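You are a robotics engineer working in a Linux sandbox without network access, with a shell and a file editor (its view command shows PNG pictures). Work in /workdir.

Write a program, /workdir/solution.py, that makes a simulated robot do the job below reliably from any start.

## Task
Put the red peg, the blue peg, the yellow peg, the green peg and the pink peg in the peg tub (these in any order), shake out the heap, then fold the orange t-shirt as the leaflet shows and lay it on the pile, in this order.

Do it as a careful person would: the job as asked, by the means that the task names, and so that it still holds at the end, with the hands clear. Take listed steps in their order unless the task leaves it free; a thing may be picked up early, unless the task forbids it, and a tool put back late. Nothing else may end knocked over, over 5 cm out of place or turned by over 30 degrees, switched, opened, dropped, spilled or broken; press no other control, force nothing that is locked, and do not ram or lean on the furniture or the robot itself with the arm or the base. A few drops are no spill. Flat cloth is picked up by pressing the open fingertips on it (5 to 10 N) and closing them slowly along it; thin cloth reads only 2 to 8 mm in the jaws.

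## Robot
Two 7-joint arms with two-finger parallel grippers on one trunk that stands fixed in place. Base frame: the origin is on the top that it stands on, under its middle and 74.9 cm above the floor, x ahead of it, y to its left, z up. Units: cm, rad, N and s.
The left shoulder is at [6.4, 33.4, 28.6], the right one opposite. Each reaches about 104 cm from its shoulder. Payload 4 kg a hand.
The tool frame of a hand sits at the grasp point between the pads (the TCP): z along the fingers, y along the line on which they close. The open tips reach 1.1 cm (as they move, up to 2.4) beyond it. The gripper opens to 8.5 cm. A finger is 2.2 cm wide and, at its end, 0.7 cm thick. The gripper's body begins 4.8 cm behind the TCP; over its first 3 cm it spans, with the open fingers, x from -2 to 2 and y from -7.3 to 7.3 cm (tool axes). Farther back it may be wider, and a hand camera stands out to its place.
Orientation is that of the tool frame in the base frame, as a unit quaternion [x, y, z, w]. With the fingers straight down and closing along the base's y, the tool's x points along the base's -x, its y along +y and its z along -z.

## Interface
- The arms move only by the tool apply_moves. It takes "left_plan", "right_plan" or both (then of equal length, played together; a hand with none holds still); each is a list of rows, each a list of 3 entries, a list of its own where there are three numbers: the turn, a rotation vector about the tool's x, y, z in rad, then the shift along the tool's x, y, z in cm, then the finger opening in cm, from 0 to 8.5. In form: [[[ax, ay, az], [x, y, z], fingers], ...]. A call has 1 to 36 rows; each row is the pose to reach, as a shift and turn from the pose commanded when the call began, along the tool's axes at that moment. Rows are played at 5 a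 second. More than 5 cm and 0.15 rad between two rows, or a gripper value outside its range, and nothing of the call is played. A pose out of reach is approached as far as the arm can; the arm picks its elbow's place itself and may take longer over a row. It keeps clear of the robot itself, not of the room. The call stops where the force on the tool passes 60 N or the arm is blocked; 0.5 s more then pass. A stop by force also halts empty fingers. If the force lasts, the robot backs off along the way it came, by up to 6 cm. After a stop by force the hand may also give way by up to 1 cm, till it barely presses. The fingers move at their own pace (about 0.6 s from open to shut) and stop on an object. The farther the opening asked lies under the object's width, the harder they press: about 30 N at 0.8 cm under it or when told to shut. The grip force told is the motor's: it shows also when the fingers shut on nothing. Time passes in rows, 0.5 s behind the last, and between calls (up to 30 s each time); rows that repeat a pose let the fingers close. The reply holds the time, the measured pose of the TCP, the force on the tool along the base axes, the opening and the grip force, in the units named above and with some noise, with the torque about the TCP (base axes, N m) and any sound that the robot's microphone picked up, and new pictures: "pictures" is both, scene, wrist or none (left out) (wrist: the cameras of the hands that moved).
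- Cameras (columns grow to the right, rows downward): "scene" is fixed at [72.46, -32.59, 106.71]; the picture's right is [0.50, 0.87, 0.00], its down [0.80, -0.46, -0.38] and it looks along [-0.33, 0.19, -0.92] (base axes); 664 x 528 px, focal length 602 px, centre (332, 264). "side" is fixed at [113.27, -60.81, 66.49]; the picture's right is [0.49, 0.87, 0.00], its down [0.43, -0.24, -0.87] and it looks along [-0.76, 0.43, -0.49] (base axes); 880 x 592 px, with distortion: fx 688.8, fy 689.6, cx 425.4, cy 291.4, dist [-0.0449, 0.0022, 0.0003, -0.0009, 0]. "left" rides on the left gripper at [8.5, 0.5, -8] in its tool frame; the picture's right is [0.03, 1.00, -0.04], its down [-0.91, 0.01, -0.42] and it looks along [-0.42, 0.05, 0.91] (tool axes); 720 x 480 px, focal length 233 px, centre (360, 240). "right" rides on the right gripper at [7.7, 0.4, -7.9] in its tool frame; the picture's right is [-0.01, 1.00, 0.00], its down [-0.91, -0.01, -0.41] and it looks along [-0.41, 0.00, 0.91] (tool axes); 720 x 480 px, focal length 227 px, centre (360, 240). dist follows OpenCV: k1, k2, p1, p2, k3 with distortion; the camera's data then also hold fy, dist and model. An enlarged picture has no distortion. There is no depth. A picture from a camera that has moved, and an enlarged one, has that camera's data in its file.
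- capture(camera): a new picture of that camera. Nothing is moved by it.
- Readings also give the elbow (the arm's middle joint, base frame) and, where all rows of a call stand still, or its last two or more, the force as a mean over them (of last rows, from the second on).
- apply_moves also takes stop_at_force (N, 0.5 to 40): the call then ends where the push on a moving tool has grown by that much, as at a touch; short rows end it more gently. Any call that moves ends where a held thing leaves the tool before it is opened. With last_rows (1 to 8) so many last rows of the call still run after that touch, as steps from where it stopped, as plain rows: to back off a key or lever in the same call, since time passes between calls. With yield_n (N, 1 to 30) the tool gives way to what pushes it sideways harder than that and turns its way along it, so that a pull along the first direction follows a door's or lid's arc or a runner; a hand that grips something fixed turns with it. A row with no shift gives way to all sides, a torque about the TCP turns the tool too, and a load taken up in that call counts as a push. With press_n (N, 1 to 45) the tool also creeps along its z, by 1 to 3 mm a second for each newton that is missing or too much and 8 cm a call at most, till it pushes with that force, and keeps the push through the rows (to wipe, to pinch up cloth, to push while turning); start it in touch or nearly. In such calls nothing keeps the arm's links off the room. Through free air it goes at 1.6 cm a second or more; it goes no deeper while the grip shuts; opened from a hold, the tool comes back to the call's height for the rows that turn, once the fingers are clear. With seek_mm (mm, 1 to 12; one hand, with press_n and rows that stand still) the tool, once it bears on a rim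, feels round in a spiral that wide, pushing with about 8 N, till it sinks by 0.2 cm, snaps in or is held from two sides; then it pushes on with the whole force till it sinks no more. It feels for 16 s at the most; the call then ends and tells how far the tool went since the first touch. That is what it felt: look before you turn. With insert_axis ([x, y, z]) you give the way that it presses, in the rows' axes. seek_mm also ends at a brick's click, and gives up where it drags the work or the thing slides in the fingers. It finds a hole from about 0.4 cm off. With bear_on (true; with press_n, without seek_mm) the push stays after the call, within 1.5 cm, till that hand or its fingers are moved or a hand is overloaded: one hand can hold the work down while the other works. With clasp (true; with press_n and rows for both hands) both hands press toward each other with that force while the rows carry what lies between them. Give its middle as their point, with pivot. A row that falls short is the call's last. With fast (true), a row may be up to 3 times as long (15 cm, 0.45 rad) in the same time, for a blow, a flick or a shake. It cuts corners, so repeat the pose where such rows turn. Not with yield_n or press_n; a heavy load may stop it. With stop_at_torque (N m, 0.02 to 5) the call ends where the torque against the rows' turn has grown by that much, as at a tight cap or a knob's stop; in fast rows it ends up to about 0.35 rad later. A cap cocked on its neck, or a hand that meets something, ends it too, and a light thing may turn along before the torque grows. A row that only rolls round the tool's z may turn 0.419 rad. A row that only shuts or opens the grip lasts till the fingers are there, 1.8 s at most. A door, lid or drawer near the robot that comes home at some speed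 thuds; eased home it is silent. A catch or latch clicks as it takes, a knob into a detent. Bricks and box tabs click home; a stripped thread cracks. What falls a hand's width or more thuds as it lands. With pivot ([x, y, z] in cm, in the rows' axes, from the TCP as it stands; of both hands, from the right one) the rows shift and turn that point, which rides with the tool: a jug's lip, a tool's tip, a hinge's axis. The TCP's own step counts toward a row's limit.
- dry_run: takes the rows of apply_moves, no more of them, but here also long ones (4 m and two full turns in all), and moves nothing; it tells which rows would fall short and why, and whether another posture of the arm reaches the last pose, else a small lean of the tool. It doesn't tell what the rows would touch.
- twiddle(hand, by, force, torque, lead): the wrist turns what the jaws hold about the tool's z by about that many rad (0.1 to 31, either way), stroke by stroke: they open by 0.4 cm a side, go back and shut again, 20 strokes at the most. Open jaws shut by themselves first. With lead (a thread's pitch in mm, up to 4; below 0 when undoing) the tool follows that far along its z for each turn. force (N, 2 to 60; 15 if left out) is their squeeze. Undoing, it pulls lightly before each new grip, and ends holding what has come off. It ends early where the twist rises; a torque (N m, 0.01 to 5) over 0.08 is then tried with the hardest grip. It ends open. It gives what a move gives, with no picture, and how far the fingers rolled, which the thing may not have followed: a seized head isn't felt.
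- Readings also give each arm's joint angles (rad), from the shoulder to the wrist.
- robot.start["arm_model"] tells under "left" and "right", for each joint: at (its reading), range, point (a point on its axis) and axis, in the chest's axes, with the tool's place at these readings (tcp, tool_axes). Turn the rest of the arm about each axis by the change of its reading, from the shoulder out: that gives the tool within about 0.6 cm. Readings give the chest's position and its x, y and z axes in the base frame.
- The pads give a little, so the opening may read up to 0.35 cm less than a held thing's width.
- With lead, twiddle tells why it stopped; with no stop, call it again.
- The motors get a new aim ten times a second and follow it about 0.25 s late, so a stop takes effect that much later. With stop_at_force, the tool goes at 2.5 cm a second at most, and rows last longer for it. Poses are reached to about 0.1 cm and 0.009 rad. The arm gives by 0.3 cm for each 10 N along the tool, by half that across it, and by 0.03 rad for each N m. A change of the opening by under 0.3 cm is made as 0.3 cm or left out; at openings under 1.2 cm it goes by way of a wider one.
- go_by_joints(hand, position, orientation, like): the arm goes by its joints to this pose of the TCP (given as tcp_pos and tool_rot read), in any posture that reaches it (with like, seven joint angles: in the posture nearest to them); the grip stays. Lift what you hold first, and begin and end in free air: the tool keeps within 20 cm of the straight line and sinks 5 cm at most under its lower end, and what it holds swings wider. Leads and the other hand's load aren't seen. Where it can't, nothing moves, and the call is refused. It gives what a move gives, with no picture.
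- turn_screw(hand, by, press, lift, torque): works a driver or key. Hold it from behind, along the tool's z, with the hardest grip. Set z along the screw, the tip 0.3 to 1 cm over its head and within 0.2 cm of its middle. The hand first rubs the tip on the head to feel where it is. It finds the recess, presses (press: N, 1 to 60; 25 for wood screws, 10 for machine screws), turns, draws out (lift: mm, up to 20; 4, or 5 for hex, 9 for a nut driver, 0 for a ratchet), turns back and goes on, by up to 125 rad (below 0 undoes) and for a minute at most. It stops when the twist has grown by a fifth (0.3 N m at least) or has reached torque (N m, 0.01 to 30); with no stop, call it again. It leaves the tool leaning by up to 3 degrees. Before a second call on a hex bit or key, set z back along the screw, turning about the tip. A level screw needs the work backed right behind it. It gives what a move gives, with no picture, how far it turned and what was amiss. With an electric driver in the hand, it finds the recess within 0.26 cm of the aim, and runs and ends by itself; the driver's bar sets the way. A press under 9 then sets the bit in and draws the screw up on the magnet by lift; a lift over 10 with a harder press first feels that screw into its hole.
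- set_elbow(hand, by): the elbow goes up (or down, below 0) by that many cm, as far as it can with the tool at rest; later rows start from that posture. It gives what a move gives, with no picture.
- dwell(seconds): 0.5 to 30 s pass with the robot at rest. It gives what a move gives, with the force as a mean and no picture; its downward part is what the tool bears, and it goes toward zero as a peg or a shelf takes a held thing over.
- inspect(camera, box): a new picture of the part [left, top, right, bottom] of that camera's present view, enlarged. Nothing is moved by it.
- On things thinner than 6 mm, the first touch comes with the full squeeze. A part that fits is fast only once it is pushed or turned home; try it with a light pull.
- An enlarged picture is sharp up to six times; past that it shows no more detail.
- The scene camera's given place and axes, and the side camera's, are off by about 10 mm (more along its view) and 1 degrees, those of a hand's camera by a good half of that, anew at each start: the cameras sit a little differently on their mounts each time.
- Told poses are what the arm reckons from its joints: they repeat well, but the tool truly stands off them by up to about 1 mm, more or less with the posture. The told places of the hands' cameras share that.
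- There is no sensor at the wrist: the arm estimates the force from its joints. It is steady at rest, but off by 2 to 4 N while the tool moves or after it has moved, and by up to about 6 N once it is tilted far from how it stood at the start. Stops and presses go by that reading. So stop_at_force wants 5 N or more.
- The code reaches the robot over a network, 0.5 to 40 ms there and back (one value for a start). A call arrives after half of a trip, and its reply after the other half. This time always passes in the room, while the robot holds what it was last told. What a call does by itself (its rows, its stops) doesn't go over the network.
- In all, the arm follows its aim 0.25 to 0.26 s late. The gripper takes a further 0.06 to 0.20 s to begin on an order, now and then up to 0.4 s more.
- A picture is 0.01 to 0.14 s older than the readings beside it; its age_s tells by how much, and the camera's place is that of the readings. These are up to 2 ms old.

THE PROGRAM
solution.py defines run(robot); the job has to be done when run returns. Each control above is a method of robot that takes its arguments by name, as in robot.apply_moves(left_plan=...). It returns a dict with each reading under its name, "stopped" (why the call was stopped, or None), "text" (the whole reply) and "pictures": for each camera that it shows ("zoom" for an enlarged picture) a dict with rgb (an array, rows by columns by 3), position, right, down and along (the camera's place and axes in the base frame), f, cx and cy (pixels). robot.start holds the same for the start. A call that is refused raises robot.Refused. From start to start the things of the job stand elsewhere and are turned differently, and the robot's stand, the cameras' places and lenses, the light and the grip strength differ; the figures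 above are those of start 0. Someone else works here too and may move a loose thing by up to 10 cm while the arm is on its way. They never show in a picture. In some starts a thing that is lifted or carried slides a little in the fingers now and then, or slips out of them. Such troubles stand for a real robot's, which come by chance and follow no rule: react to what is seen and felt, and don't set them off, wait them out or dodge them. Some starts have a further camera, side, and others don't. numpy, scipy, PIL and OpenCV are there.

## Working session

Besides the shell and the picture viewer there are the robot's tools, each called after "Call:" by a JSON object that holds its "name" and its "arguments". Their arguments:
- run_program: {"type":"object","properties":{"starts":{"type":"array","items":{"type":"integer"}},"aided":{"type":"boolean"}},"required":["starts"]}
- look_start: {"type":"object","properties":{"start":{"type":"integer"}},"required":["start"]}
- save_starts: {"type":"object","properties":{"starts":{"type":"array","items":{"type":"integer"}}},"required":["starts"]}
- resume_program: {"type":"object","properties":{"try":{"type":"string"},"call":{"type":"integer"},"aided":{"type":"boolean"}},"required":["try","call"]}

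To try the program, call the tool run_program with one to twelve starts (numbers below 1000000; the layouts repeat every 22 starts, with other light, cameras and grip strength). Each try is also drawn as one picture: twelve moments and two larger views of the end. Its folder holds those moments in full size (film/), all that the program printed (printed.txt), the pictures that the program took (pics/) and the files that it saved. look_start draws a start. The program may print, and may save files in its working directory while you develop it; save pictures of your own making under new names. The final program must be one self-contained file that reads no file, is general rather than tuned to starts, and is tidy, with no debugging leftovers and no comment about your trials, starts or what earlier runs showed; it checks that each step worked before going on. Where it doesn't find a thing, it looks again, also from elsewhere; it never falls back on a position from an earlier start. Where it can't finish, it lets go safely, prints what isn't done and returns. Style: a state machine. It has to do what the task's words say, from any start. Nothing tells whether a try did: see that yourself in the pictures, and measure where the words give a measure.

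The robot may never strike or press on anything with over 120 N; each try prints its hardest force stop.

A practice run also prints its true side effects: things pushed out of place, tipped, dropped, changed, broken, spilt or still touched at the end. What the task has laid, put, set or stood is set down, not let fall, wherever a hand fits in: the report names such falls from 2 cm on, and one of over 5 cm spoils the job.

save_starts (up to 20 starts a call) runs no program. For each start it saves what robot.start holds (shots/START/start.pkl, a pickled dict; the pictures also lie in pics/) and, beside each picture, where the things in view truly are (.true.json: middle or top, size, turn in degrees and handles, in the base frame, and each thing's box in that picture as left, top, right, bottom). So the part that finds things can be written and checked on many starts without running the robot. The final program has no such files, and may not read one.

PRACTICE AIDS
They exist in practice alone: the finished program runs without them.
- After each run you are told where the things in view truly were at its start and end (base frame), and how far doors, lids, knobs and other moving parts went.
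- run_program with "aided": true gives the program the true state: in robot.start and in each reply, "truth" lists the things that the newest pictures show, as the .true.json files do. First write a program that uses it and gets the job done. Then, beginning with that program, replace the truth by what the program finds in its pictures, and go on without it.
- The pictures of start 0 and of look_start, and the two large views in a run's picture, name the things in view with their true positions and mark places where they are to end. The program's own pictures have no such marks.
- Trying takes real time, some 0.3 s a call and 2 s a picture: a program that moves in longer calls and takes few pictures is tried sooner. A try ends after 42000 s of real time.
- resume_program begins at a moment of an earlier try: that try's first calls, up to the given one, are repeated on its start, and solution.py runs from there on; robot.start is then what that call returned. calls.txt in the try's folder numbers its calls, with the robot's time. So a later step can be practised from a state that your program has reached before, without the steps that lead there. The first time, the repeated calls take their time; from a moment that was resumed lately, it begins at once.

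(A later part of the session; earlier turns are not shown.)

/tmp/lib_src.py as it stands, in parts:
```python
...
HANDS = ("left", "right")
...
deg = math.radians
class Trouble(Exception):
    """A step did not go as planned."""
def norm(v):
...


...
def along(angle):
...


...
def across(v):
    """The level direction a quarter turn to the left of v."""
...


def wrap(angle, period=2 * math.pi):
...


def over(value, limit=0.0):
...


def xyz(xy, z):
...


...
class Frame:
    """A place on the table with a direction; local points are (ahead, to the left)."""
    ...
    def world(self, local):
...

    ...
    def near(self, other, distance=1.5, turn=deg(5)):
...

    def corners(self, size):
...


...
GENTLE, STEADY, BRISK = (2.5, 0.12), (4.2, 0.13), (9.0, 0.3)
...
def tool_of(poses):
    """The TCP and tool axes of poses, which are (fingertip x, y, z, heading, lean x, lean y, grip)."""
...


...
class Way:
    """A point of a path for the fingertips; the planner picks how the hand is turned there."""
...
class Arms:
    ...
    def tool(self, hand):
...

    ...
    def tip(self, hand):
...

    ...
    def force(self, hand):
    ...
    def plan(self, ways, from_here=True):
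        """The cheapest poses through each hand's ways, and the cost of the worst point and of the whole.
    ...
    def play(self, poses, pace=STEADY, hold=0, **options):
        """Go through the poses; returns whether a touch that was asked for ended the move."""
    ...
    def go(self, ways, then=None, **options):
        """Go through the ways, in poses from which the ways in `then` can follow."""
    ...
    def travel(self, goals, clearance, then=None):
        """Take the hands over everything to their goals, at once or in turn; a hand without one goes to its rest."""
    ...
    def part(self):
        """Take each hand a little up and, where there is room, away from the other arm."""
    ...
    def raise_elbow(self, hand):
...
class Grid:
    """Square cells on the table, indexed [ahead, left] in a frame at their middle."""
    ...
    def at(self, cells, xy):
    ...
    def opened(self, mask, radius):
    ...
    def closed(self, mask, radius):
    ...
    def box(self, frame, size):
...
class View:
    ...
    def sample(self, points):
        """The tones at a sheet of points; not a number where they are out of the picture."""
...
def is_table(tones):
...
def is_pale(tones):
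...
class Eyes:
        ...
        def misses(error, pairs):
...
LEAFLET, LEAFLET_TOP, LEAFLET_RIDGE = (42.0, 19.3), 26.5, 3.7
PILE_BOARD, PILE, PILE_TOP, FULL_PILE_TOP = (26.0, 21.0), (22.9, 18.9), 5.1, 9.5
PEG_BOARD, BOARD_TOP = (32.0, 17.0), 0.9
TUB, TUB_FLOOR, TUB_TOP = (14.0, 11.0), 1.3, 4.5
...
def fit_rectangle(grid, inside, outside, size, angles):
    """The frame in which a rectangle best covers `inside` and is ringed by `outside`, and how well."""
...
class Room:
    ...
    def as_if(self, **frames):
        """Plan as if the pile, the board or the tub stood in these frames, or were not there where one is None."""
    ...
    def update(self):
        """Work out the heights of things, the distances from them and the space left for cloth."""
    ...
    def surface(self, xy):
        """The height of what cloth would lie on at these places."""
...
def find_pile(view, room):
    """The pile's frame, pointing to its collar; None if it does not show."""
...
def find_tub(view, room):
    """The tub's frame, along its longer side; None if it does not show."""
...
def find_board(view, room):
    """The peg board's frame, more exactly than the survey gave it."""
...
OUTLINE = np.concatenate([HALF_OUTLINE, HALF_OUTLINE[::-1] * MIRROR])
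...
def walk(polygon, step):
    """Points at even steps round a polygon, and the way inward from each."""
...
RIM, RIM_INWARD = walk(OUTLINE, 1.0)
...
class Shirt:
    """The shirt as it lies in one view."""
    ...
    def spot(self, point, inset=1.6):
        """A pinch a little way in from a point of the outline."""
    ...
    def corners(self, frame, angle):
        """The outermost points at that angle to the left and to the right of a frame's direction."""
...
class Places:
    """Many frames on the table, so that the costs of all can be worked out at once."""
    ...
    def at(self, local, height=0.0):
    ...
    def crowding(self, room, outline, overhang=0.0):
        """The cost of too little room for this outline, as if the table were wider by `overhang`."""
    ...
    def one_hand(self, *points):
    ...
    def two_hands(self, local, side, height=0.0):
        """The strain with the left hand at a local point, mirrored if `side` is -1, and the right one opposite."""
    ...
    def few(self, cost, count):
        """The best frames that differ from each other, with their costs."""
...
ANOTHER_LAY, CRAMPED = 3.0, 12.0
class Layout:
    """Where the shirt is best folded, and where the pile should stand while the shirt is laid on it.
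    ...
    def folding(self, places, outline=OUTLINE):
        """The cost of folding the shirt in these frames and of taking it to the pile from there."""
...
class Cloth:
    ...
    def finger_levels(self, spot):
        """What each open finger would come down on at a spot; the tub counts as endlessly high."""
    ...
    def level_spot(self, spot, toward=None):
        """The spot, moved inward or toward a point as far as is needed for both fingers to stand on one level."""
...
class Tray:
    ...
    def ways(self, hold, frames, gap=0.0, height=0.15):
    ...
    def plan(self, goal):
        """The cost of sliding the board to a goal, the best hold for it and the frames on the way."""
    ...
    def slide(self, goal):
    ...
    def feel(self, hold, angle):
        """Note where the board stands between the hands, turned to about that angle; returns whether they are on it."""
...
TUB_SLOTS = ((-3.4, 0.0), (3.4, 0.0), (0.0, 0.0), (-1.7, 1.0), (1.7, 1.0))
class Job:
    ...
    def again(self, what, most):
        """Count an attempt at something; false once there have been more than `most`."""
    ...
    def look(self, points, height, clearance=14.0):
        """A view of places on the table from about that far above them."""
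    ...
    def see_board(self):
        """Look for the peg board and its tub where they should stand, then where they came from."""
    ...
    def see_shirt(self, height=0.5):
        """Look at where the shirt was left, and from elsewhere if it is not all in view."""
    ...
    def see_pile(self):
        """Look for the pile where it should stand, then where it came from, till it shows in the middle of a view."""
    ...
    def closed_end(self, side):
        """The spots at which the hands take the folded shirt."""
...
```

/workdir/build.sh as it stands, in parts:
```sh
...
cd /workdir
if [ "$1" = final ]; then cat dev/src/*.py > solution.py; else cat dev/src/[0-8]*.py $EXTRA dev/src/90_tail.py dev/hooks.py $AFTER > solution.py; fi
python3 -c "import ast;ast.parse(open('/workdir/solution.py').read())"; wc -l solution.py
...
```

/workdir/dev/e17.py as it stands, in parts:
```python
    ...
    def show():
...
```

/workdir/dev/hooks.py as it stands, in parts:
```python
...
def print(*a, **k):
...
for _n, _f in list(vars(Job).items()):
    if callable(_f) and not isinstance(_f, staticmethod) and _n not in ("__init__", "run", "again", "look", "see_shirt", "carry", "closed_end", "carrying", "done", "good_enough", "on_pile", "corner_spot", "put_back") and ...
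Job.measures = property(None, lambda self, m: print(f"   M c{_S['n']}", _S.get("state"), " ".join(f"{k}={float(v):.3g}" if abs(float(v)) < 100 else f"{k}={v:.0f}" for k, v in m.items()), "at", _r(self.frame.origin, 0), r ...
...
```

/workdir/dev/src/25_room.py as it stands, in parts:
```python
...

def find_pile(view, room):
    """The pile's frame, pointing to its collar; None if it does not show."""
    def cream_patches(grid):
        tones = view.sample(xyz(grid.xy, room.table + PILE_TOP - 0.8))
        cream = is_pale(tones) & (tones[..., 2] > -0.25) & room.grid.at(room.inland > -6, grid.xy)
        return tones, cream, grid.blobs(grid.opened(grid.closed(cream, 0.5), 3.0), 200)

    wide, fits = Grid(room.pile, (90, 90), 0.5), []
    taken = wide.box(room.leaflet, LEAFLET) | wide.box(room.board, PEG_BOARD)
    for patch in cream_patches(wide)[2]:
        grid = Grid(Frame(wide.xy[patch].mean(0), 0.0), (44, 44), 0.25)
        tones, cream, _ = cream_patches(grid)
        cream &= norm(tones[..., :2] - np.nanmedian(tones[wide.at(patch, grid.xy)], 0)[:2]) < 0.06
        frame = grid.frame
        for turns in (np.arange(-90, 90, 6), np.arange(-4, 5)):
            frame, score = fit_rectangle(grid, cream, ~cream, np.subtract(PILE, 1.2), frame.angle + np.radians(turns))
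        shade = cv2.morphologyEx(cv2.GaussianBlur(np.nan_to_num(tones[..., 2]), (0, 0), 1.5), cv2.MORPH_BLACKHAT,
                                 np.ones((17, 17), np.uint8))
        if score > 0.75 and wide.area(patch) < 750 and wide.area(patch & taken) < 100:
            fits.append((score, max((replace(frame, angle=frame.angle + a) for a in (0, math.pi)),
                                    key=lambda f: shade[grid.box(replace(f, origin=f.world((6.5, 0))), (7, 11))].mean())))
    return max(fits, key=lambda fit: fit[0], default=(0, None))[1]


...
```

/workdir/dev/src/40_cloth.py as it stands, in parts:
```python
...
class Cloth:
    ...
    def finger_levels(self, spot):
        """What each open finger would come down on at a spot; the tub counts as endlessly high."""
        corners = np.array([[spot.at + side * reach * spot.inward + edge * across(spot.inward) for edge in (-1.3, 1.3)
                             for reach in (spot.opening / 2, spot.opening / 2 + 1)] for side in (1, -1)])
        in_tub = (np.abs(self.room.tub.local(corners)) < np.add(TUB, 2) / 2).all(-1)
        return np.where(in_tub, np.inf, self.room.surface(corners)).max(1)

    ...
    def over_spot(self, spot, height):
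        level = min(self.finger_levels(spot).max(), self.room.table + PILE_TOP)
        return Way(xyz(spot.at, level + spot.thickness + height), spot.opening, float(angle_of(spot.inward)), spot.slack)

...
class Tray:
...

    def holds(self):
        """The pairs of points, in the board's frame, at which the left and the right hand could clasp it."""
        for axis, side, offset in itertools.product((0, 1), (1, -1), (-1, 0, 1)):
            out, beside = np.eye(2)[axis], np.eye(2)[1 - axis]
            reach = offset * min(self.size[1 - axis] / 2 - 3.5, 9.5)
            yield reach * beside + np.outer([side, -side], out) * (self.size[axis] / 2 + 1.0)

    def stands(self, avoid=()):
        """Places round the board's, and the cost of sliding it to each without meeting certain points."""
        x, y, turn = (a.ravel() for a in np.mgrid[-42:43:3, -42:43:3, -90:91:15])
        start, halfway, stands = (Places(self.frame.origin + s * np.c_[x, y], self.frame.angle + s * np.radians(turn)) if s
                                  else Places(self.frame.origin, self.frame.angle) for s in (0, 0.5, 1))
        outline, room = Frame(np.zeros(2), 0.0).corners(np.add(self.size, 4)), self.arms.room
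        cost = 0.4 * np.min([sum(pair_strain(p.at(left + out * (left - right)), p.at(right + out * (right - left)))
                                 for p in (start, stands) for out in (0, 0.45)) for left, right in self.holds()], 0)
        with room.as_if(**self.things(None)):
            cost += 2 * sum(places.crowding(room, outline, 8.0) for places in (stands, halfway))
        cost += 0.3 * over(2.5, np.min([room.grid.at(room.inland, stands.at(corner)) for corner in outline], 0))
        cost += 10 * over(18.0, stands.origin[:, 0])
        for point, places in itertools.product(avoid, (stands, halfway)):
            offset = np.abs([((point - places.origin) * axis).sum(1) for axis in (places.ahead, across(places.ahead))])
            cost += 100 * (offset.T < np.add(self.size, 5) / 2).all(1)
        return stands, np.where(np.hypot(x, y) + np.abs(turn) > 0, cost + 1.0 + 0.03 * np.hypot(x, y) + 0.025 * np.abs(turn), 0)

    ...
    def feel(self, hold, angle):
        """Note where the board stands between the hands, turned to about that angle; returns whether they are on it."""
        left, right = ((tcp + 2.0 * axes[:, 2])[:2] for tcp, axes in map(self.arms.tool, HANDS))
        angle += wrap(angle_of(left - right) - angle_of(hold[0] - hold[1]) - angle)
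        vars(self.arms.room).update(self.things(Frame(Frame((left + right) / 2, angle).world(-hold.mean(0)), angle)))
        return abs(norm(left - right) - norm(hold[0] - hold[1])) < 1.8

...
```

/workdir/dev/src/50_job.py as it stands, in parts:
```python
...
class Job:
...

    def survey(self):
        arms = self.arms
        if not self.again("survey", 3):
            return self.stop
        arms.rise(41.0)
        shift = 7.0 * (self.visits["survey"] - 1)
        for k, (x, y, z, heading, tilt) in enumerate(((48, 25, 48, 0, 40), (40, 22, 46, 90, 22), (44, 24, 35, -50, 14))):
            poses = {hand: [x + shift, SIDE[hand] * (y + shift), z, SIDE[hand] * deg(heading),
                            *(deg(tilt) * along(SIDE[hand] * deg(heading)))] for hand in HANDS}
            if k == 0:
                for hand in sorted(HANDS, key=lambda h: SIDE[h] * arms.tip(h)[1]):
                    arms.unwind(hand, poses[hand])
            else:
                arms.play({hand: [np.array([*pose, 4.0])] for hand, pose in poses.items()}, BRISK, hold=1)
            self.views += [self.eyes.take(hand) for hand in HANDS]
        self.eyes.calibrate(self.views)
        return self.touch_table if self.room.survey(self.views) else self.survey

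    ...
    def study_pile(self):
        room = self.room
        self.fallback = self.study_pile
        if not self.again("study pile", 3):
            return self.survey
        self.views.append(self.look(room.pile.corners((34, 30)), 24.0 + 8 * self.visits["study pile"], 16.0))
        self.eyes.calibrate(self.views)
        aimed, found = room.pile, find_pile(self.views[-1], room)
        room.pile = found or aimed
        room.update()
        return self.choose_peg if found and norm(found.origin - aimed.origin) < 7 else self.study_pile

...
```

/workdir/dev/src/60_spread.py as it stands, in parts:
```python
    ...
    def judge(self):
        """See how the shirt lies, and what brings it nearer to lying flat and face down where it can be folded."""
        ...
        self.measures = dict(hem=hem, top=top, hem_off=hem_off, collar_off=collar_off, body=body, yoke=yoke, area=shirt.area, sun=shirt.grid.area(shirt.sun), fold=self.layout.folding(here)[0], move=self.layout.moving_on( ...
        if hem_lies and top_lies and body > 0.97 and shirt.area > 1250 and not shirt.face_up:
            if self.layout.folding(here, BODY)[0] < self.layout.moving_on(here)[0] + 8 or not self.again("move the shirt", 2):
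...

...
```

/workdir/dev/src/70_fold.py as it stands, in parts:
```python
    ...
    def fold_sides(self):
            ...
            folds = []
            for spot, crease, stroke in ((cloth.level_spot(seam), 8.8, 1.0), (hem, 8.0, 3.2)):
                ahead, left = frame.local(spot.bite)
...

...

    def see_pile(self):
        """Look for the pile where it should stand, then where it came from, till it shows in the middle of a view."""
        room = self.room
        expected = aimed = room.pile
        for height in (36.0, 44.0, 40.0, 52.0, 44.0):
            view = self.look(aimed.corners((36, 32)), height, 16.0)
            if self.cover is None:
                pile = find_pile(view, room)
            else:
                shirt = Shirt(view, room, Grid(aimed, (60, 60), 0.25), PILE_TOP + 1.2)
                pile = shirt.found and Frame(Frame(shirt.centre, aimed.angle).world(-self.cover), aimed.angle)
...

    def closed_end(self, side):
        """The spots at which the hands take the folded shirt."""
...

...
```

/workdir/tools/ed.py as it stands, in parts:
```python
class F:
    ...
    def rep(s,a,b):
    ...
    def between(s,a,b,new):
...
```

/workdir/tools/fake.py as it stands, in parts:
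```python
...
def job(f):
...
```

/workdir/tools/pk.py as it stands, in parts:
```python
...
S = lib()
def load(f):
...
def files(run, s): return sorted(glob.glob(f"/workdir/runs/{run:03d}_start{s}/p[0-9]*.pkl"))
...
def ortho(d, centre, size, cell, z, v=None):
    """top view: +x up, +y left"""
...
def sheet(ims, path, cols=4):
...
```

View /workdir/view/a.png

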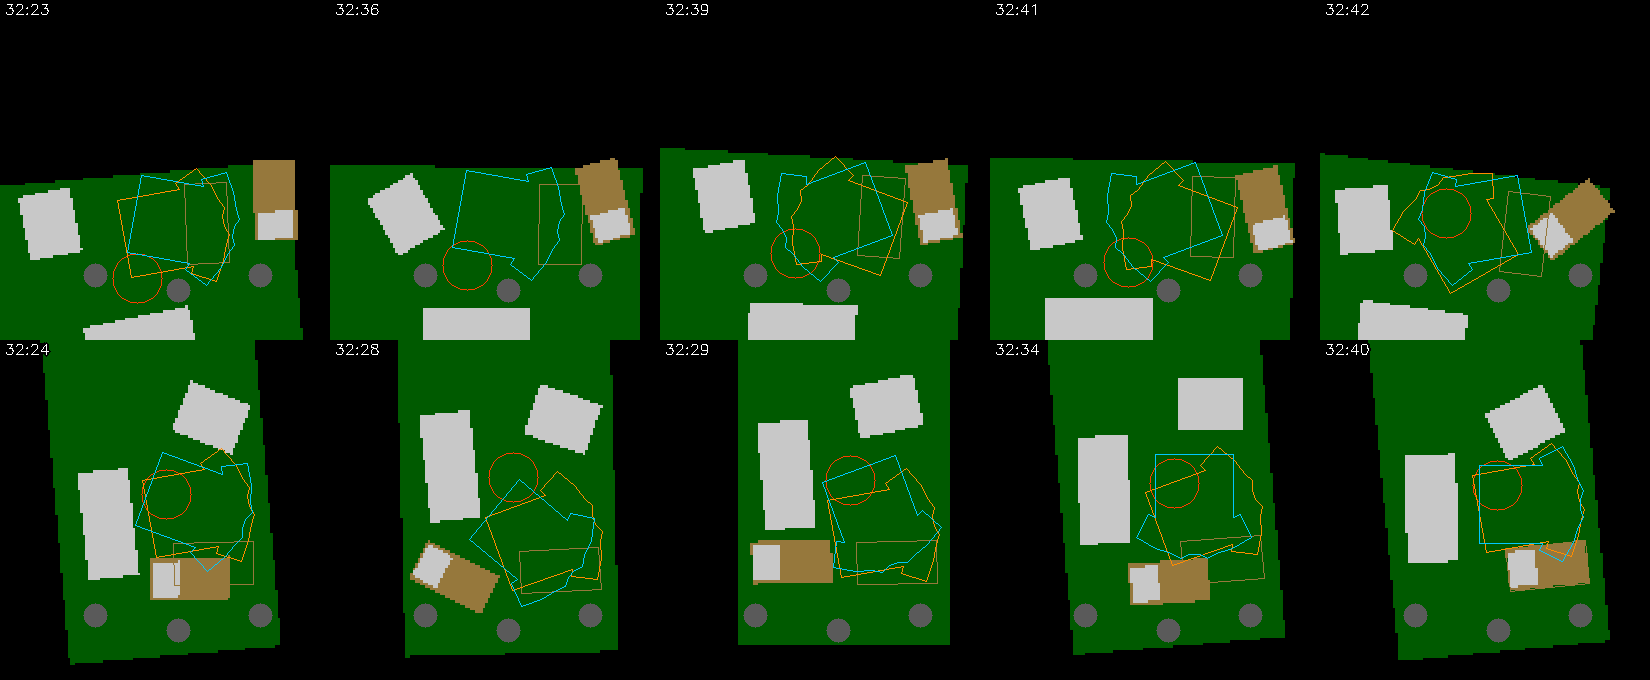

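```bash
cd /workdir && cat tools/ed.py | head -30 && python3 - <<'E'
import sys; sys.path.insert(0,'tools'); from ed import F
with F('10') as f:
    f.rep("""        self.meetings = 0
        self.mount = {}
""","""        self.meetings = 0
        self.pressing = {}      # the commanded axes of hands that give under a press
        self.mount = {}
""")
    f.rep("""            self.now = reply
        return reply
""","""            self.now, self.pressing = reply, {}
        return reply
""")
    f.rep("""            if not slipped and (misses[-1] < 1.5 or "press_n" in options):
                done += 36
                continue
""","""            if not slipped and (misses[-1] < 1.5 or "press_n" in options):
                self.pressing = {hand: tool_of(path[-1])[1] for hand, path in part.items() if "press_n" in options}
                done += 36
                continue
""")
    f.rep("""            if setbacks > 2 or not (slipped or any([self.raise_elbow(hand) for hand in part])):
""","""            blocked = max(norm(self.force(hand)) for hand in part) > 12
            if blocked or setbacks > 2 or not (slipped or any([self.raise_elbow(hand) for hand in part])):
""")
    f.rep("""        origin, start = self.tool(hand)
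        tcp, axes = tool_of(path)
""","""        origin, start = self.tool(hand)
        start = self.pressing.get(hand, start)
        tcp, axes = tool_of(path)
""")
with F('40') as f:
    f.between("    def slide(self, goal):","    def feel(",'''    def slide(self, goal):
        arms = self.arms
        _, hold, frames = self.plan(goal)
        self.home, self.came_from = self.home or self.frame, self.frame
        beside, onward = self.ways(hold, frames[:1], STAND_OFF), self.ways(hold, frames, 0.5)
        with arms.room.as_if(**self.things(None)):
            arms.travel(self.above(hold, self.frame), 16.0, {hand: beside[hand] + onward[hand] for hand in HANDS})
            arms.go(beside, onward, pace=GENTLE)
            poses = arms.plan(onward)[0]
            arms.play({hand: path[:1] for hand, path in poses.items()}, (1.2, 0.1))
            arms.play({hand: path[:1] for hand, path in poses.items()}, hold=4, clasp=True, press_n=14)
            clasped = self.feel(hold, self.frame.angle)
            for hand, path in poses.items():
                path[:, :2] = [frame.world(frames[0].local(arms.tip(hand)[:2])) for frame in frames]
            try:
                if clasped:
                    arms.play(poses, (1.4, 0.06), hold=2, clasp=True, press_n=18)
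            finally:
                clasped = clasped and self.feel(hold, goal.angle)
            beside, above = self.ways(hold, [self.frame], 2.0), self.above(hold, self.frame)
            arms.go({hand: beside[hand] + [above[hand]] for hand in HANDS})
        if not clasped:
            raise Trouble("the hands did not hold the board")

''')
    f.rep("self.ways(hold, [frame], 2.0, 10.5)","self.ways(hold, [frame], STAND_OFF, 10.5)")
    f.rep("""turn=turn, lean=np.zeros(2),
                           beside=(self.things(frame)[self.load], self.load_size, self.top))""","""turn=turn, lean=np.zeros(2),
                           beside=(self.things(frame)[self.load], self.load_size, self.top), rigid=2.0 * (gap < STAND_OFF))""")
    f.rep("""@dataclass
class Tray:""","""STAND_OFF = 2.8


@dataclass
class Tray:""")
    f.rep("""        for point, places in itertools.product(avoid, (stands, halfway)):
            offset = np.abs([((point - places.origin) * axis).sum(1) for axis in (places.ahead, across(places.ahead))])
            cost += 100 * (offset.T < np.add(self.size, 5) / 2).all(1)
""","""        cost += 100 * (np.minimum(stands.gap(self.size, avoid), halfway.gap(self.size, avoid)) < 2.5)
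""")
with F('30') as f:
    f.between("    def crowding(","    def one_hand(",'''    def crowding(self, room, outline, overhang=0.0):
        """The cost of too little room for this outline, as if the table were wider by `overhang`; cuffs may hang over it."""
        things = 0.2 * over(3.0, room.clear) ** 2 + 2.0 * over(1.5, room.clear) + 0.03 * over(7.0, room.clear) + 0.4 * room.floor
        edge = 0.2 * over(2.5, room.inland + overhang) ** 2 + 0.03 * over(7.0, room.inland + overhang)
        rim = walk(outline, 5.0)[0]
        borne = 19.0 if outline is OUTLINE else np.inf
        return sum(room.grid.at(things, self.at(p)) + room.grid.at(edge, self.at((p[0], np.clip(p[1], -borne, borne))))
                   for p in [*rim, *(rim[::3] + rim.mean(0)) / 2, rim.mean(0)])

    def gap(self, size, points):
        """How far a rectangle in each frame stays from all of these points."""
        offsets = np.reshape(points, (-1, 1, 2)) - self.origin
        local = np.stack([(offsets * axis).sum(-1) for axis in (self.ahead, across(self.ahead))], -1)
        return norm(over(np.abs(local), np.divide(size, 2))).min(0, initial=99.0)

''')
with F('60') as f:
    f.between("        if self.layout.cost > CRAMPED","            if best:",'''        if self.layout.cost > CRAMPED and self.again("make room", 2):
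            least, best = self.layout.cost - 5, None
            with room.as_if(**board.things(None)):
                wanted = [bench.world(RIM[::4]) for _, bench in Layout(room, self.pile).benches.values()]
            stands, sliding = board.stands([room.heap + 9 * along(a) for a in range(6)])
            sliding += 5 * np.abs(stands.angle - room.board.angle) + 0.2 * over(8.0, stands.gap(PEG_BOARD, wanted)) ** 2
            for _, stand in stands.few(sliding, 3):
                with room.as_if(**board.things(stand)):
                    cost = Layout(room, self.pile).cost + board.plan(stand)[0]
                if cost < least:
                    least, best = cost, stand
''')
    f.between("    def see_board(self):","    def see_shirt(",'''    def see_board(self):
        """Look for the peg board and its tub where they should stand, then where they came from."""
        room = self.room
        for frame, height in itertools.product((room.board, self.board.came_from), (38.0, 46.0)):
            view = self.look(frame.corners((40, 30)), height, 16.0)
            board = find_board(view, room, frame)
            if board:
                vars(room).update(self.board.things(board))
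                room.tub = find_tub(view, room) or room.tub
                return room.update()
        raise Trouble("the peg board is not to be seen")

''')
with F('25') as f:
    f.between("def find_board(","@dataclass\nclass Peg",'''def find_board(view, room, frame):
    """The peg board's frame, which is about the given one; None if it does not show."""
    for cell, size, turns in ((0.5, (76, 76), np.arange(-90, 90, 5)), (0.2, (44, 30), np.arange(-4, 4.1, 0.5))):
        grid = Grid(frame, size, cell)
        tones = view.sample(xyz(grid.xy, room.table + BOARD_TOP))
        wood = grid.closed(~is_table(tones) & (tones[..., 2] > -0.45), 1.5)
        wood &= ~grid.box(room.leaflet, LEAFLET) & ~grid.box(room.pile, PILE_BOARD)
        on_top = room.grid.at(room.top, grid.xy)
        frame, score = fit_rectangle(grid, wood * np.where(on_top, 1.0, 0.7), ~wood, PEG_BOARD, frame.angle + np.radians(turns))
    return frame if score > 0.75 else None


''')
with F('50') as f:
    f.rep("room.board = find_board(view, room)\n","room.board = find_board(view, room, room.board) or room.board\n")
    f.rep("""        hand = min(HANDS, key=lambda h: arms.cost({h: [way(9.0), way(0.5)]}) + 4 * self.visits.get((peg.colour, h), 0))
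""","""        stowing = self.in_tub(TUB_FLOOR + 0.5)
        hand = min(HANDS, key=lambda h: arms.cost({h: [way(9.0), way(0.5)]}) + arms.cost({h: [stowing]})
                   + 4 * self.visits.get((peg.colour, h), 0))
""")
    f.between("    def stow_peg(self):","        for _ in range(3):\n            arms.travel({hand: way(12.0)}",'''    def in_tub(self, height, offset=0.0, pitch=0.0):
        """The way of a hand that holds a peg over the next free slot of the tub."""
        room, slot = self.room, TUB_SLOTS[min(len(self.stowed), 4)][0]
        return Way(xyz(room.tub.world((slot, 0)) - offset, room.table + height), 0.6, room.tub.angle,
                   pitch=pitch, tilt=0.0, cant=deg(16))

    def stow_peg(self):
        """Lower the peg, as level as it lay, into the next free slot of the tub."""
        arms, room = self.arms, self.room
        hand = min(HANDS, key=arms.grip.get)
        layer, (ahead, pitch) = TUB_SLOTS[min(len(self.stowed), 4)][1], self.peg_in_hand
        kept = float(np.clip(pitch, -deg(28), deg(28)))
        way = partial(self.in_tub, pitch=kept)
''')
with F('00') as f:
    f.rep("from dataclasses import dataclass, replace\n","from dataclasses import dataclass, replace\nfrom functools import partial\n")
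E
cat > tools/boardcheck.py <<'E'
"""find_board against the truth: boardcheck.py RUN"""
from pk import *
import math
for d0 in sorted(glob.glob(f"/workdir/runs/{int(sys.argv[1]):03d}_start*")):
    s=int(d0.split('start')[1]); out=[]; n=0
    for f in files(int(sys.argv[1]),s):
        d=pickle.load(open(f,'rb'))
        if d['state'] not in ('choose_peg','see_board'): continue
        n+=d['state']=='choose_peg'
        if d['state']=='choose_peg' and n not in (1,6): continue
        d=load(f); r=room(d); t=d['truth']['peg board']; b=S.find_board(view(d),r,r.board)
        out.append(d['state'][0]+(f"{(b.origin-t['centre'][:2]).round(1)} {math.degrees(S.wrap(b.angle-math.radians(t['yaw']+90),math.pi)):.0f}" if b else 'None'))
    print(s,' | '.join(out))
E
python3 tools/boardcheck.py 32; cd tools && python3 mr.py 32:23 32:36 32:39 32:41 32:42 32:24 32:28 32:29 32:34 32:40
```

```text
class F:
    def __init__(s,n): import glob; s.p=glob.glob(f'/workdir/dev/src/{n}_*.py')[0] if n[0].isdigit() else '/workdir/'+n; s.t=open(s.p).read()
    def rep(s,a,b):
        assert s.t.count(a)==1,(s.t.count(a),a); s.t=s.t.replace(a,b); return s
    def between(s,a,b,new):
        i=s.t.index(a); j=s.t.index(b,i) if b else len(s.t); s.t=s.t[:i]+new+s.t[j:]; return s
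    def __enter__(s): return s
    def __exit__(s,e,*a):
        if e is None: open(s.p,'w').write(s.t)
23 c[-0.2  0.1] 0 | c[-0.2  0. ] 0 | s[-2.5  0.1] 1 | s[-1.2 -0. ] 1
24 c[0.2 0.3] 0 | c[0.  0.4] -1 | s[-0.  0.] 1 | s[ 0.1 -0.1] -1 | s[-0.2 -0. ] -1
28 c[0.2 0.1] 0 | c[0.2 0.1] 1 | s[0.3 0.1] 0 | s[0.3 0.2] -0 | s[2.2 1.2] 2
29 c[0.  0.9] 1 | c[0.1 0.2] 1 | s[-0.1  0.1] -0 | s[-0.1 -0.1] 1 | s[-0.2  0.1] 0 | s[-0.1  0.2] -0
34 c[0.  0.4] -0 | c[0.1 0.2] -0 | s[-0.   0.2] -0 | s[0.1 0.4] -1 | s[0.2 0.1] 0 | s[ 0.1 -0.1] 0
35 c[0.1 0. ] 0 | c[0.1 0.1] 0
36 c[-0.6  0.2] 0 | c[-0.4  0.3] 0 | s[-0.7 -0.1] 0 | s[-1.3 -0.2] -0 | s[-0.3  0.2] -0 | s[-0.5  0.2] -0
37 c[-0.1  0.9] 0 | c[-0.1 -0. ] -0
39 c[-1.4  0.2] 0 | c[0.1 0.1] 0 | s[-0. -3.] -1 | s[ 0.4 -0. ] -0 | s[0.2 0.1] 0
40 c[0.3 0.2] 1 | c[0.2 0.2] 1
41 c[-0.1  0.1] 0 | c[-0.   0.1] -1 | s[-0.4  0.2] -0
42 c[-0.1  0. ] 1 | c[-0.1 -0.1] 1 | s[-0.2  0.3] -1
32:23 L1 before 63.1 moved [  9. -24.] 0 worst 0 {1: (16.5, [22.5, 21.5], 280), -1: (17.5, [30.5, -16.5], 100)} cpu 11
32:36 L14 before 39.9 moved [  9. -21.] 0 worst 1 {1: (11.6, [18.5, -22.5], 70), -1: (13.6, [32.5, 19.5], 260)} cpu 7
32:39 L17 before 26.0 moved [  6. -24.] -0 worst 1 {1: (5.3, [20.5, -22.5], 70), -1: (6.6, [26.5, -16.5], 80)} cpu 7
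32:41 L19 before 23.9 moved [  6. -24.] 0 worst 1 {1: (7.1, [20.5, -22.5], 70), -1: (9.0, [36.5, -16.5], 110)} cpu 7
32:42 L20 before 36.6 moved [ 6. -6.] 0 worst 0 {1: (30.1, [6.5, 5.5], 30), -1: (25.5, [32.5, 39.5], 260)} cpu 11
32:24 L2 before 15.3 moved [0. 0.] 0 worst 0 {1: (16.4, [54.5, 9.5], 260), -1: (15.3, [60.5, 7.5], 250)} cpu 6
32:28 L6 before 14.7 moved [-3. 42.] -30 worst 0 {1: (5.1, [28.5, 1.5], 300), -1: (3.4, [48.5, 5.5], 230)} cpu 7
32:29 L7 before 13.5 moved [ 0. 42.] -0 worst 0 {1: (4.5, [36.5, 1.5], 280), -1: (4.9, [66.5, -10.5], 200)} cpu 8
32:34 L12 before 12.7 moved [0. 0.] 0 worst 0 {1: (12.7, [50.5, 7.5], 280), -1: (14.3, [54.5, 5.5], 270)} cpu 6
32:40 L18 before 10.7 moved [0. 0.] 0 worst 0 {1: (10.7, [46.5, 7.5], 280), -1: (13.4, [50.5, 7.5], 270)} cpu 1
/workdir/view/a.png (680, 1650, 3)
```

View /workdir/view/a.png

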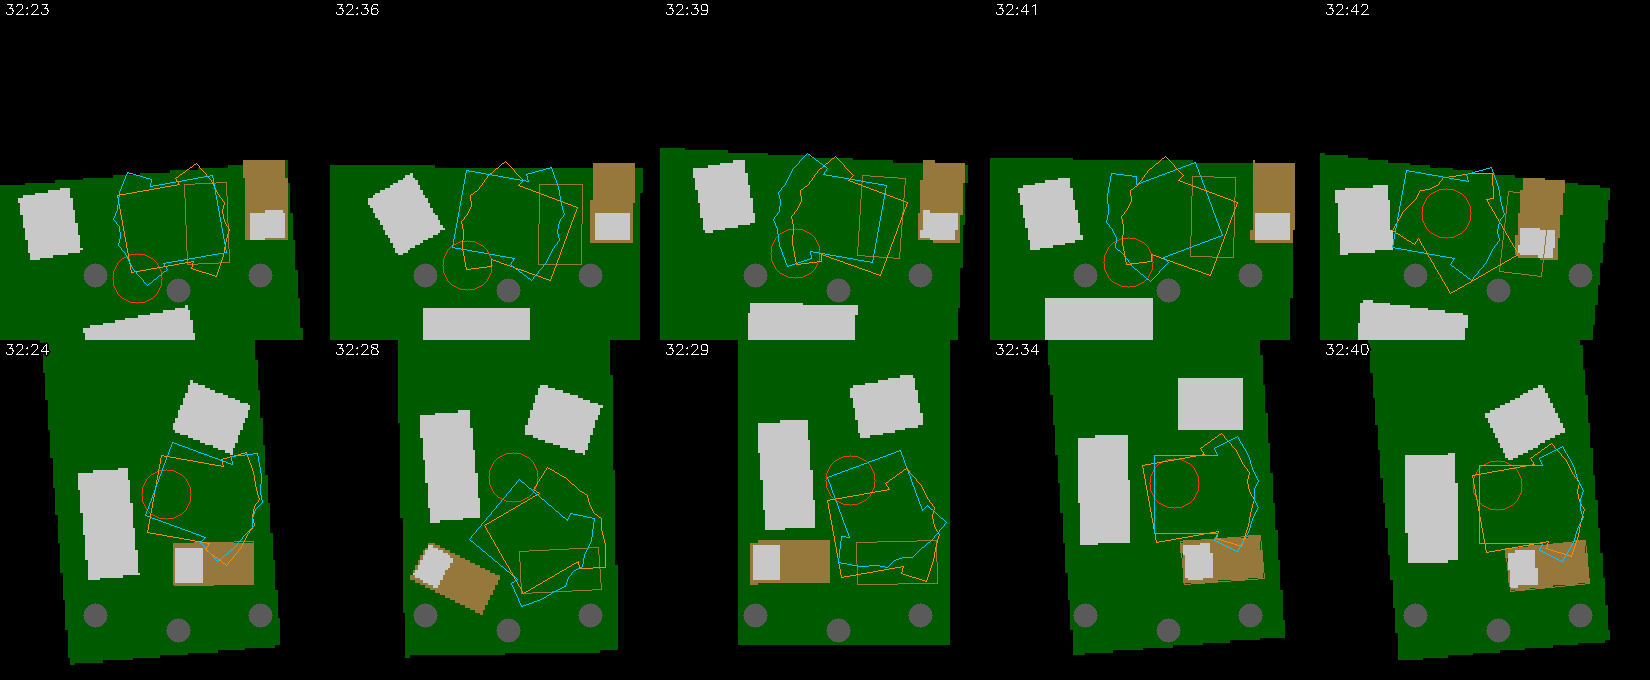

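```bash
cd /workdir/tools && cat > /tmp/a.py <<'E'
from fake import *
ims=[]
for s,k in ((23,0),(23,1),(39,0),(28,2),(36,1),(39,-1)):
    fs=[f for f in files(32,s) if pickle.load(open(f,'rb'))['state']==('see_board' if k>=0 else 'choose_peg')]
    d=load(fs[max(k,0)]); r=room(d); v=view(d); t=d['truth']['peg board']; b=S.find_board(v,r,r.board)
    im,px=ortho(d,t['centre'],(50,50),0.2,r.table+0.9,v); cv2.polylines(im,[np.array([px(p) for p in b.corners(S.PEG_BOARD)])],True,(255,0,0),1); ims.append(im)
    g=S.Grid(S.Frame(np.array(t['centre'][:2]),np.pi),(50,50),0.2); to=v.sample(S.xyz(g.xy,r.table+0.9))
    ims.append(np.dstack([(~S.is_table(to)&(to[...,2]>-0.45)),S.is_table(to),~r.grid.at(r.top,g.xy)]).astype(np.uint8)*200)
sheet(ims,'/workdir/view/a.png',6)
f=[f for f in files(32,42) if pickle.load(open(f,'rb'))['state']=='choose_peg'][-1]
j,rb=job(f)
with j.room.as_if(**j.board.things(None)):
    L=S.Layout(j.room,j.pile); print(L.benches); print(sorted([(round(c,1),f.origin.round().tolist(),round(math.degrees(f.angle)),s) for c,f,s in L.stands])[:6])
    for o,a in (((28,-15),90),((28,30),270),((24,-18),75),((30,28),265)):
        p=S.Places(np.array(o,float),math.radians(a)); print(o,a,L.folding(p),p.crowding(j.room,S.OUTLINE),[p.two_hands(S.HEM,s)+p.two_hands((42,14),s,44) for s in (1,-1)])
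E
PYTHONPATH=. python3 /tmp/a.py
```

```text
Traceback (most recent call last):
  File "/tmp/a.py", line 1, in <module>
    from fake import *
  File "/workdir/tools/fake.py", line 3, in <module>
    from pk import *
  File "/workdir/tools/pk.py", line 3, in <module>
    import numpy as np, cv2
ModuleNotFoundError: No module named 'cv2'
```

View /workdir/view/a.png

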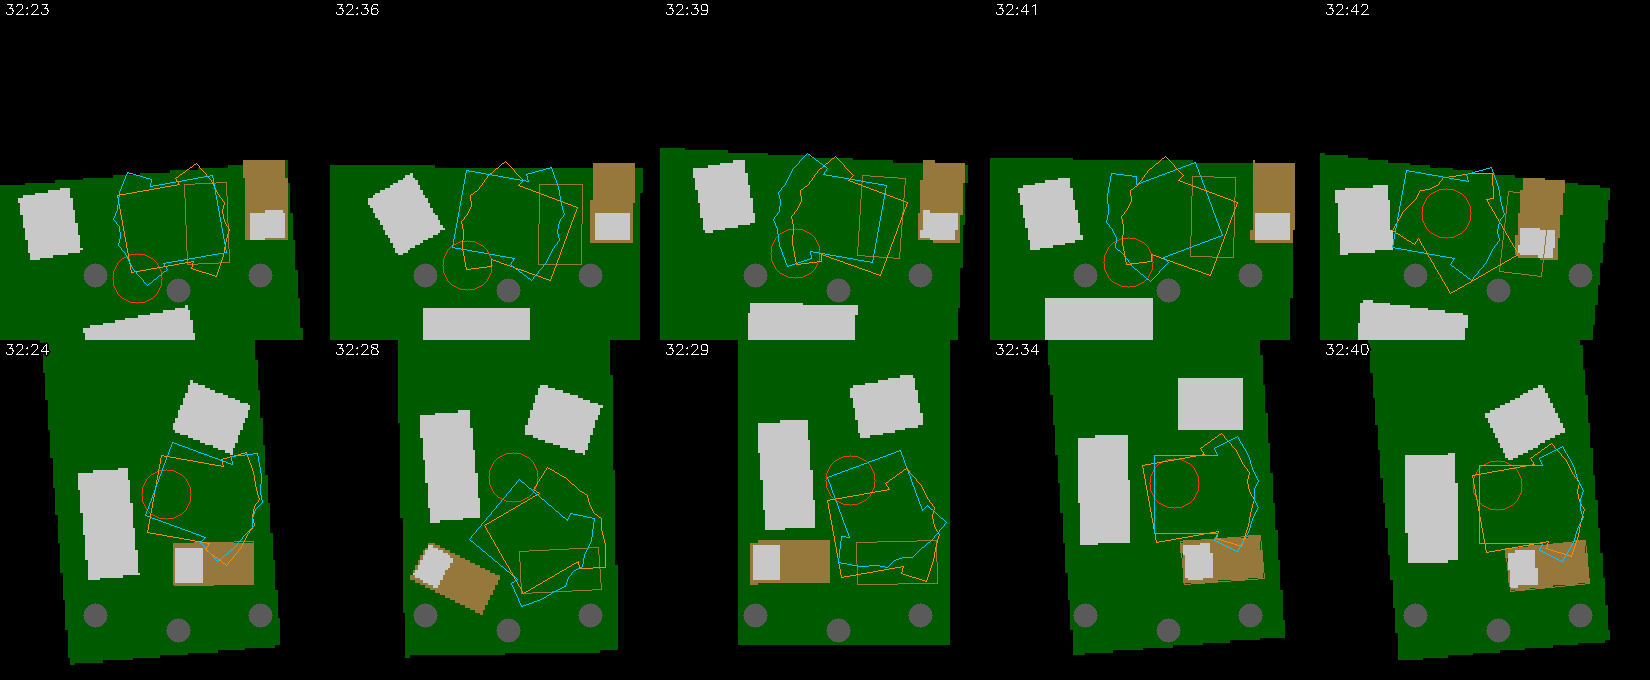

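```bash
cd /workdir/tools && cp /tmp/a.py tmp.py && python3 tmp.py
```

```text
/workdir/view/a.png (500, 1500, 3)
{1: (15.186944335759744, Frame(origin=array([ 20.5, -20.5]), angle=1.3962634015954636)), -1: (17.208395863808693, Frame(origin=array([ 28.5, -16.5]), angle=1.7453292519943295))}
[(2.6, [28.0, 53.0], 185, -1), (2.6, [34.0, 47.0], 185, -1), (3.8, [31.0, 50.0], 200, -1), (3.9, [37.0, 41.0], 170, -1), (4.7, [31.0, 50.0], 170, -1), (5.0, [25.0, 56.0], 200, -1)]
(28, -15) 90 [9.57835801] [1.61041337] [array([11.58926423]), array([7.21318474])]
(28, 30) 270 [25.89168526] [12.86862393] [array([9.74258744]), array([17.91213494])]
(24, -18) 75 [34.30000598] [29.63466535] [array([2.8684622]), array([68.38560709])]
(30, 28) 265 [29.99119847] [18.01215866] [array([7.92480729]), array([12.95841052])]
```

View /workdir/view/a.png

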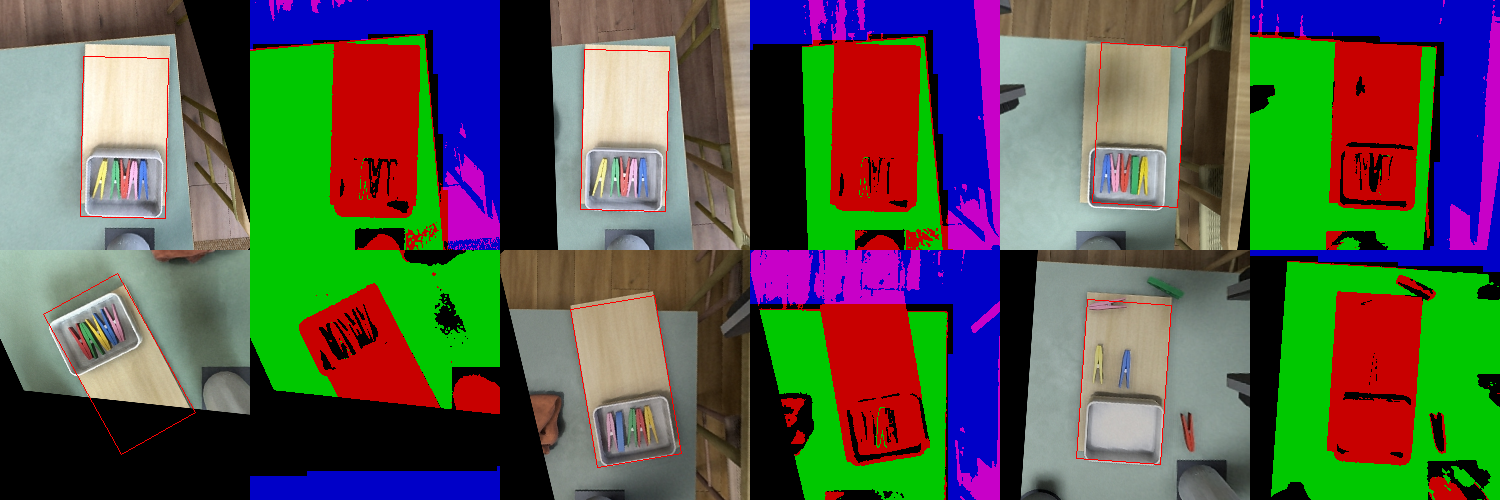

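```bash
cd /workdir && python3 - <<'E'
import sys; sys.path.insert(0,'tools'); from ed import F
with F('25') as f:
    f.rep("""        wood = grid.closed(~is_table(tones) & (tones[..., 2] > -0.45), 1.5)
        wood &= ~grid.box(room.leaflet, LEAFLET) & ~grid.box(room.pile, PILE_BOARD)
        on_top = room.grid.at(room.top, grid.xy)
        frame, score = fit_rectangle(grid, wood * np.where(on_top, 1.0, 0.7), ~wood, PEG_BOARD, frame.angle + np.radians(turns))
""","""        wood = grid.closed(grid.opened(~is_table(tones) & (tones[..., 2] > -0.45), 0.5), 1.0)
        wood &= ~grid.box(room.leaflet, LEAFLET) & ~grid.box(room.pile, PILE_BOARD)
        unsure = is_pale(tones) | ~room.grid.at(room.top, grid.xy)
        frame, score = fit_rectangle(grid, wood * (1 - 0.15 * unsure), ~wood | unsure, PEG_BOARD, frame.angle + np.radians(turns))
""")
    f.rep('''def find_pile(view, room):
    """The pile's frame, pointing to its collar; None if it does not show."""''','''def find_pile(view, room, near):
    """The pile's frame, pointing to its collar; None if it does not show."""''')
    f.rep("wide, fits = Grid(room.pile, (90, 90), 0.5), []","wide, fits = Grid(near, (90, 90), 0.5), []")
with F('50') as f:
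    f.rep("find_pile(self.views[-1], room)","find_pile(self.views[-1], room, room.pile)")
    f.rep("    def survey(self):",'''    def see_tray(self, tray, find):
        """Look for a board where it should stand, then where it came from, till it shows in the middle of a view."""
        expected = aimed = tray.frame
        for height in (36.0, 44.0, 40.0, 52.0, 44.0):
            view = self.look(aimed.corners(np.add(tray.size, 10)), height, 16.0)
            found = find(view, self.room, aimed)
            if not found:
                aimed = tray.came_from if aimed is expected and tray.came_from else expected
                continue
            tray.stands_at(Frame(found.origin, aimed.angle + wrap(found.angle - aimed.angle, math.pi)))
            if norm(found.origin - aimed.origin) < 6:
                return view
            aimed = tray.frame
        raise Trouble(f"the {tray.board} is not to be seen")

    def survey(self):''')
with F('60') as f:
    f.between("    def see_board(self):","    def see_shirt(",'''    def see_board(self):
        self.room.tub = find_tub(self.see_tray(self.board, find_board), self.room) or self.room.tub
        self.room.update()

''')
    f.rep("shirt.area > 1250","shirt.area > 1235")
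with F('70') as f:
    f.between("    def see_pile(self):","    def closed_end(",'''    def see_pile(self):
        """Find the pile, by the t-shirt if that covers it."""
        def under_shirt(view, room, near):
            shirt = Shirt(view, room, Grid(near, (60, 60), 0.25), PILE_TOP + 1.2)
            return shirt.found and Frame(Frame(shirt.centre, near.angle).world(-self.cover), near.angle)

        self.see_tray(self.pile, find_pile if self.cover is None else under_shirt)
        return self.room.pile

''')
    f.rep("((cloth.level_spot(seam), 8.8, 1.0), (hem, 8.0, 3.2))","((cloth.level_spot(seam), 9.15, 1.0), (hem, 8.4, 3.2))")
with F('40') as f:
    f.rep("""    def holds(self):
        \"\"\"The pairs""",'''    def stands_at(self, frame):
        for name, thing in self.things(frame).items():
            setattr(self.arms.room, name, thing)
        self.arms.room.update()

    def holds(self):
        """The pairs''')
    f.rep("vars(self.arms.room).update(self.things(Frame(Frame((left + right) / 2, angle).world(-hold.mean(0)), angle)))","self.stands_at(Frame(Frame((left + right) / 2, angle).world(-hold.mean(0)), angle))")
    f.rep("places.crowding(room, outline, 8.0)","places.crowding(room, outline, (4.0, 4.0))")
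    f.rep('''at a spot; the tub counts as endlessly high."""''','''at a spot; in the tub or off the table, it counts as endlessly high."""''')
    f.rep("np.where(in_tub, np.inf,","np.where(in_tub | ~self.room.grid.at(self.room.top, corners), np.inf,")
    f.rep("""        level = min(self.finger_levels(spot).max(), self.room.table + PILE_TOP)
""","""        level = np.nan_to_num(self.finger_levels(spot), posinf=self.room.surface(spot.at)).max()
""")
    f.rep("""        arms = self.arms
        presses = {""","""        arms = self.arms
        if any(np.isinf(self.finger_levels(spot)).any() for spot in spots.values()):
            raise Trouble("the fingers have no room there")
        presses = {""")
with F('30') as f:
    f.between("    def crowding(","    def gap(",'''    def crowding(self, room, outline, borne=None):
        """The cost of too little room for an outline, of which the table has to bear all but the cuffs, or just its middle."""
        borne = np.array(borne or (np.inf, 19.0 if outline is OUTLINE else np.inf))
        things = 0.2 * over(3.0, room.clear) ** 2 + 2.0 * over(1.5, room.clear) + 0.03 * over(7.0, room.clear) + 0.4 * room.floor
        edge = 0.2 * over(2.5, room.inland) ** 2 + 0.03 * over(7.0, room.inland)
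        rim = walk(outline, 5.0)[0]
        return sum(room.grid.at(things, self.at(p)) + room.grid.at(edge, self.at(np.clip(p, -borne, borne)))
                   for p in [*rim, *(rim[::3] + rim.mean(0)) / 2, rim.mean(0)])

''')
with F('dev/hooks.py') as f:
    f.rep('"put_back")','"put_back", "in_tub", "see_tray")')
E
sed -i 's/S.find_pile(\([^()]*\(([^()]*)\)\?[^()]*\))/S.find_pile(\1,r.pile)/' tools/pilecheck.py; python3 tools/boardcheck.py 32; cd tools && python3 mr.py 32:23 32:36 32:39 32:41 32:42 32:24 32:28 32:29 32:34 32:40
```

```text
23 c[-0.1 -0. ] 0 | c[-0.2  0.1] 0 | s[-0.  -0.1] -0 | s[-0.  -0.1] 1
24 c[ 0.2 -0.2] -1 | c[ 0.2 -0.1] -1 | s[ 0.1 -0.1] -0 | s[ 0.1 -0.1] -1 | s[ 0.3 -0.1] -0
28 c[0.2 0.1] 0 | c[0.2 0.1] 0 | s[0.3 0.1] 0 | s[0.2 0.2] -0 | sNone
29 c[0.3 0.2] 1 | c[0.1 0.2] 1 | s[-0.1  0. ] -0 | s[-0.2 -0.1] 0 | s[-0.2  0.1] 0 | s[-0.   0.2] -0
34 c[0.2 0.1] -0 | c[0.  0.2] -0 | s[0.  0.3] -0 | s[0.1 0.2] -1 | s[0.3 0. ] -0 | s[0.2 0. ] 0
35 c[ 0.1 -0.1] -1 | c[0.2 0.1] 0
36 c[-0.4  0.2] 1 | c[-0.4  0.2] 0 | s[-0.2 -0.1] 0 | s[0.7 0.3] -0 | s[-0.3  0.2] -0 | s[-0.4  0.2] -0
37 c[-0.1 -0.4] -1 | c[-0.1 -0.1] -0
39 c[0.1 0.1] 0 | c[0.2 0.1] 0 | s[ 0.3 -0.2] -1 | s[ 0.2 -0. ] -0 | s[0.2 0.1] -0
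40 c[0.3 0.1] 1 | c[0.2 0.1] 1
41 c[0.1 0.1] 0 | c[0.2 0.1] -1 | s[-0.   0.2] 0
42 c[-0.   0.1] 0 | c[-0.   0.1] 1 | s[-0.   0.1] -1
32:23 L1 before 62.5 moved [  9. -24.] 0 worst 0 {1: (16.2, [22.5, 21.5], 280), -1: (17.2, [30.5, -16.5], 100)} cpu 11
32:36 L14 before 39.9 moved [ 12. -21.] 30 worst 1 {1: (11.6, [18.5, -22.5], 70), -1: (13.6, [32.5, 19.5], 260)} cpu 7
32:39 L17 before 26.0 moved [  6. -24.] -0 worst 1 {1: (5.3, [20.5, -22.5], 70), -1: (6.6, [26.5, -16.5], 80)} cpu 7
32:41 L19 before 23.9 moved [  6. -24.] 0 worst 1 {1: (7.1, [20.5, -22.5], 70), -1: (9.0, [36.5, -16.5], 110)} cpu 7
32:42 L20 before 36.6 moved [0. 0.] 0 worst 0 {1: (49.4, [34.5, 37.5], 260), -1: (36.6, [32.5, 39.5], 260)} cpu 5
32:24 L2 before 15.3 moved [0. 0.] 0 worst 0 {1: (16.4, [54.5, 9.5], 260), -1: (15.3, [60.5, 7.5], 250)} cpu 6
32:28 L6 before 14.7 moved [-3. 42.] -30 worst 0 {1: (5.1, [28.5, 1.5], 300), -1: (3.4, [48.5, 5.5], 230)} cpu 7
32:29 L7 before 13.5 moved [ 0. 42.] -0 worst 0 {1: (4.5, [36.5, 1.5], 280), -1: (4.9, [66.5, -10.5], 200)} cpu 7
32:34 L12 before 12.7 moved [0. 0.] 0 worst 0 {1: (12.7, [50.5, 7.5], 280), -1: (14.3, [54.5, 5.5], 270)} cpu 6
32:40 L18 before 10.7 moved [0. 0.] 0 worst 0 {1: (10.7, [46.5, 7.5], 280), -1: (13.4, [50.5, 7.5], 270)} cpu 1
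/workdir/view/a.png (680, 1650, 3)
```

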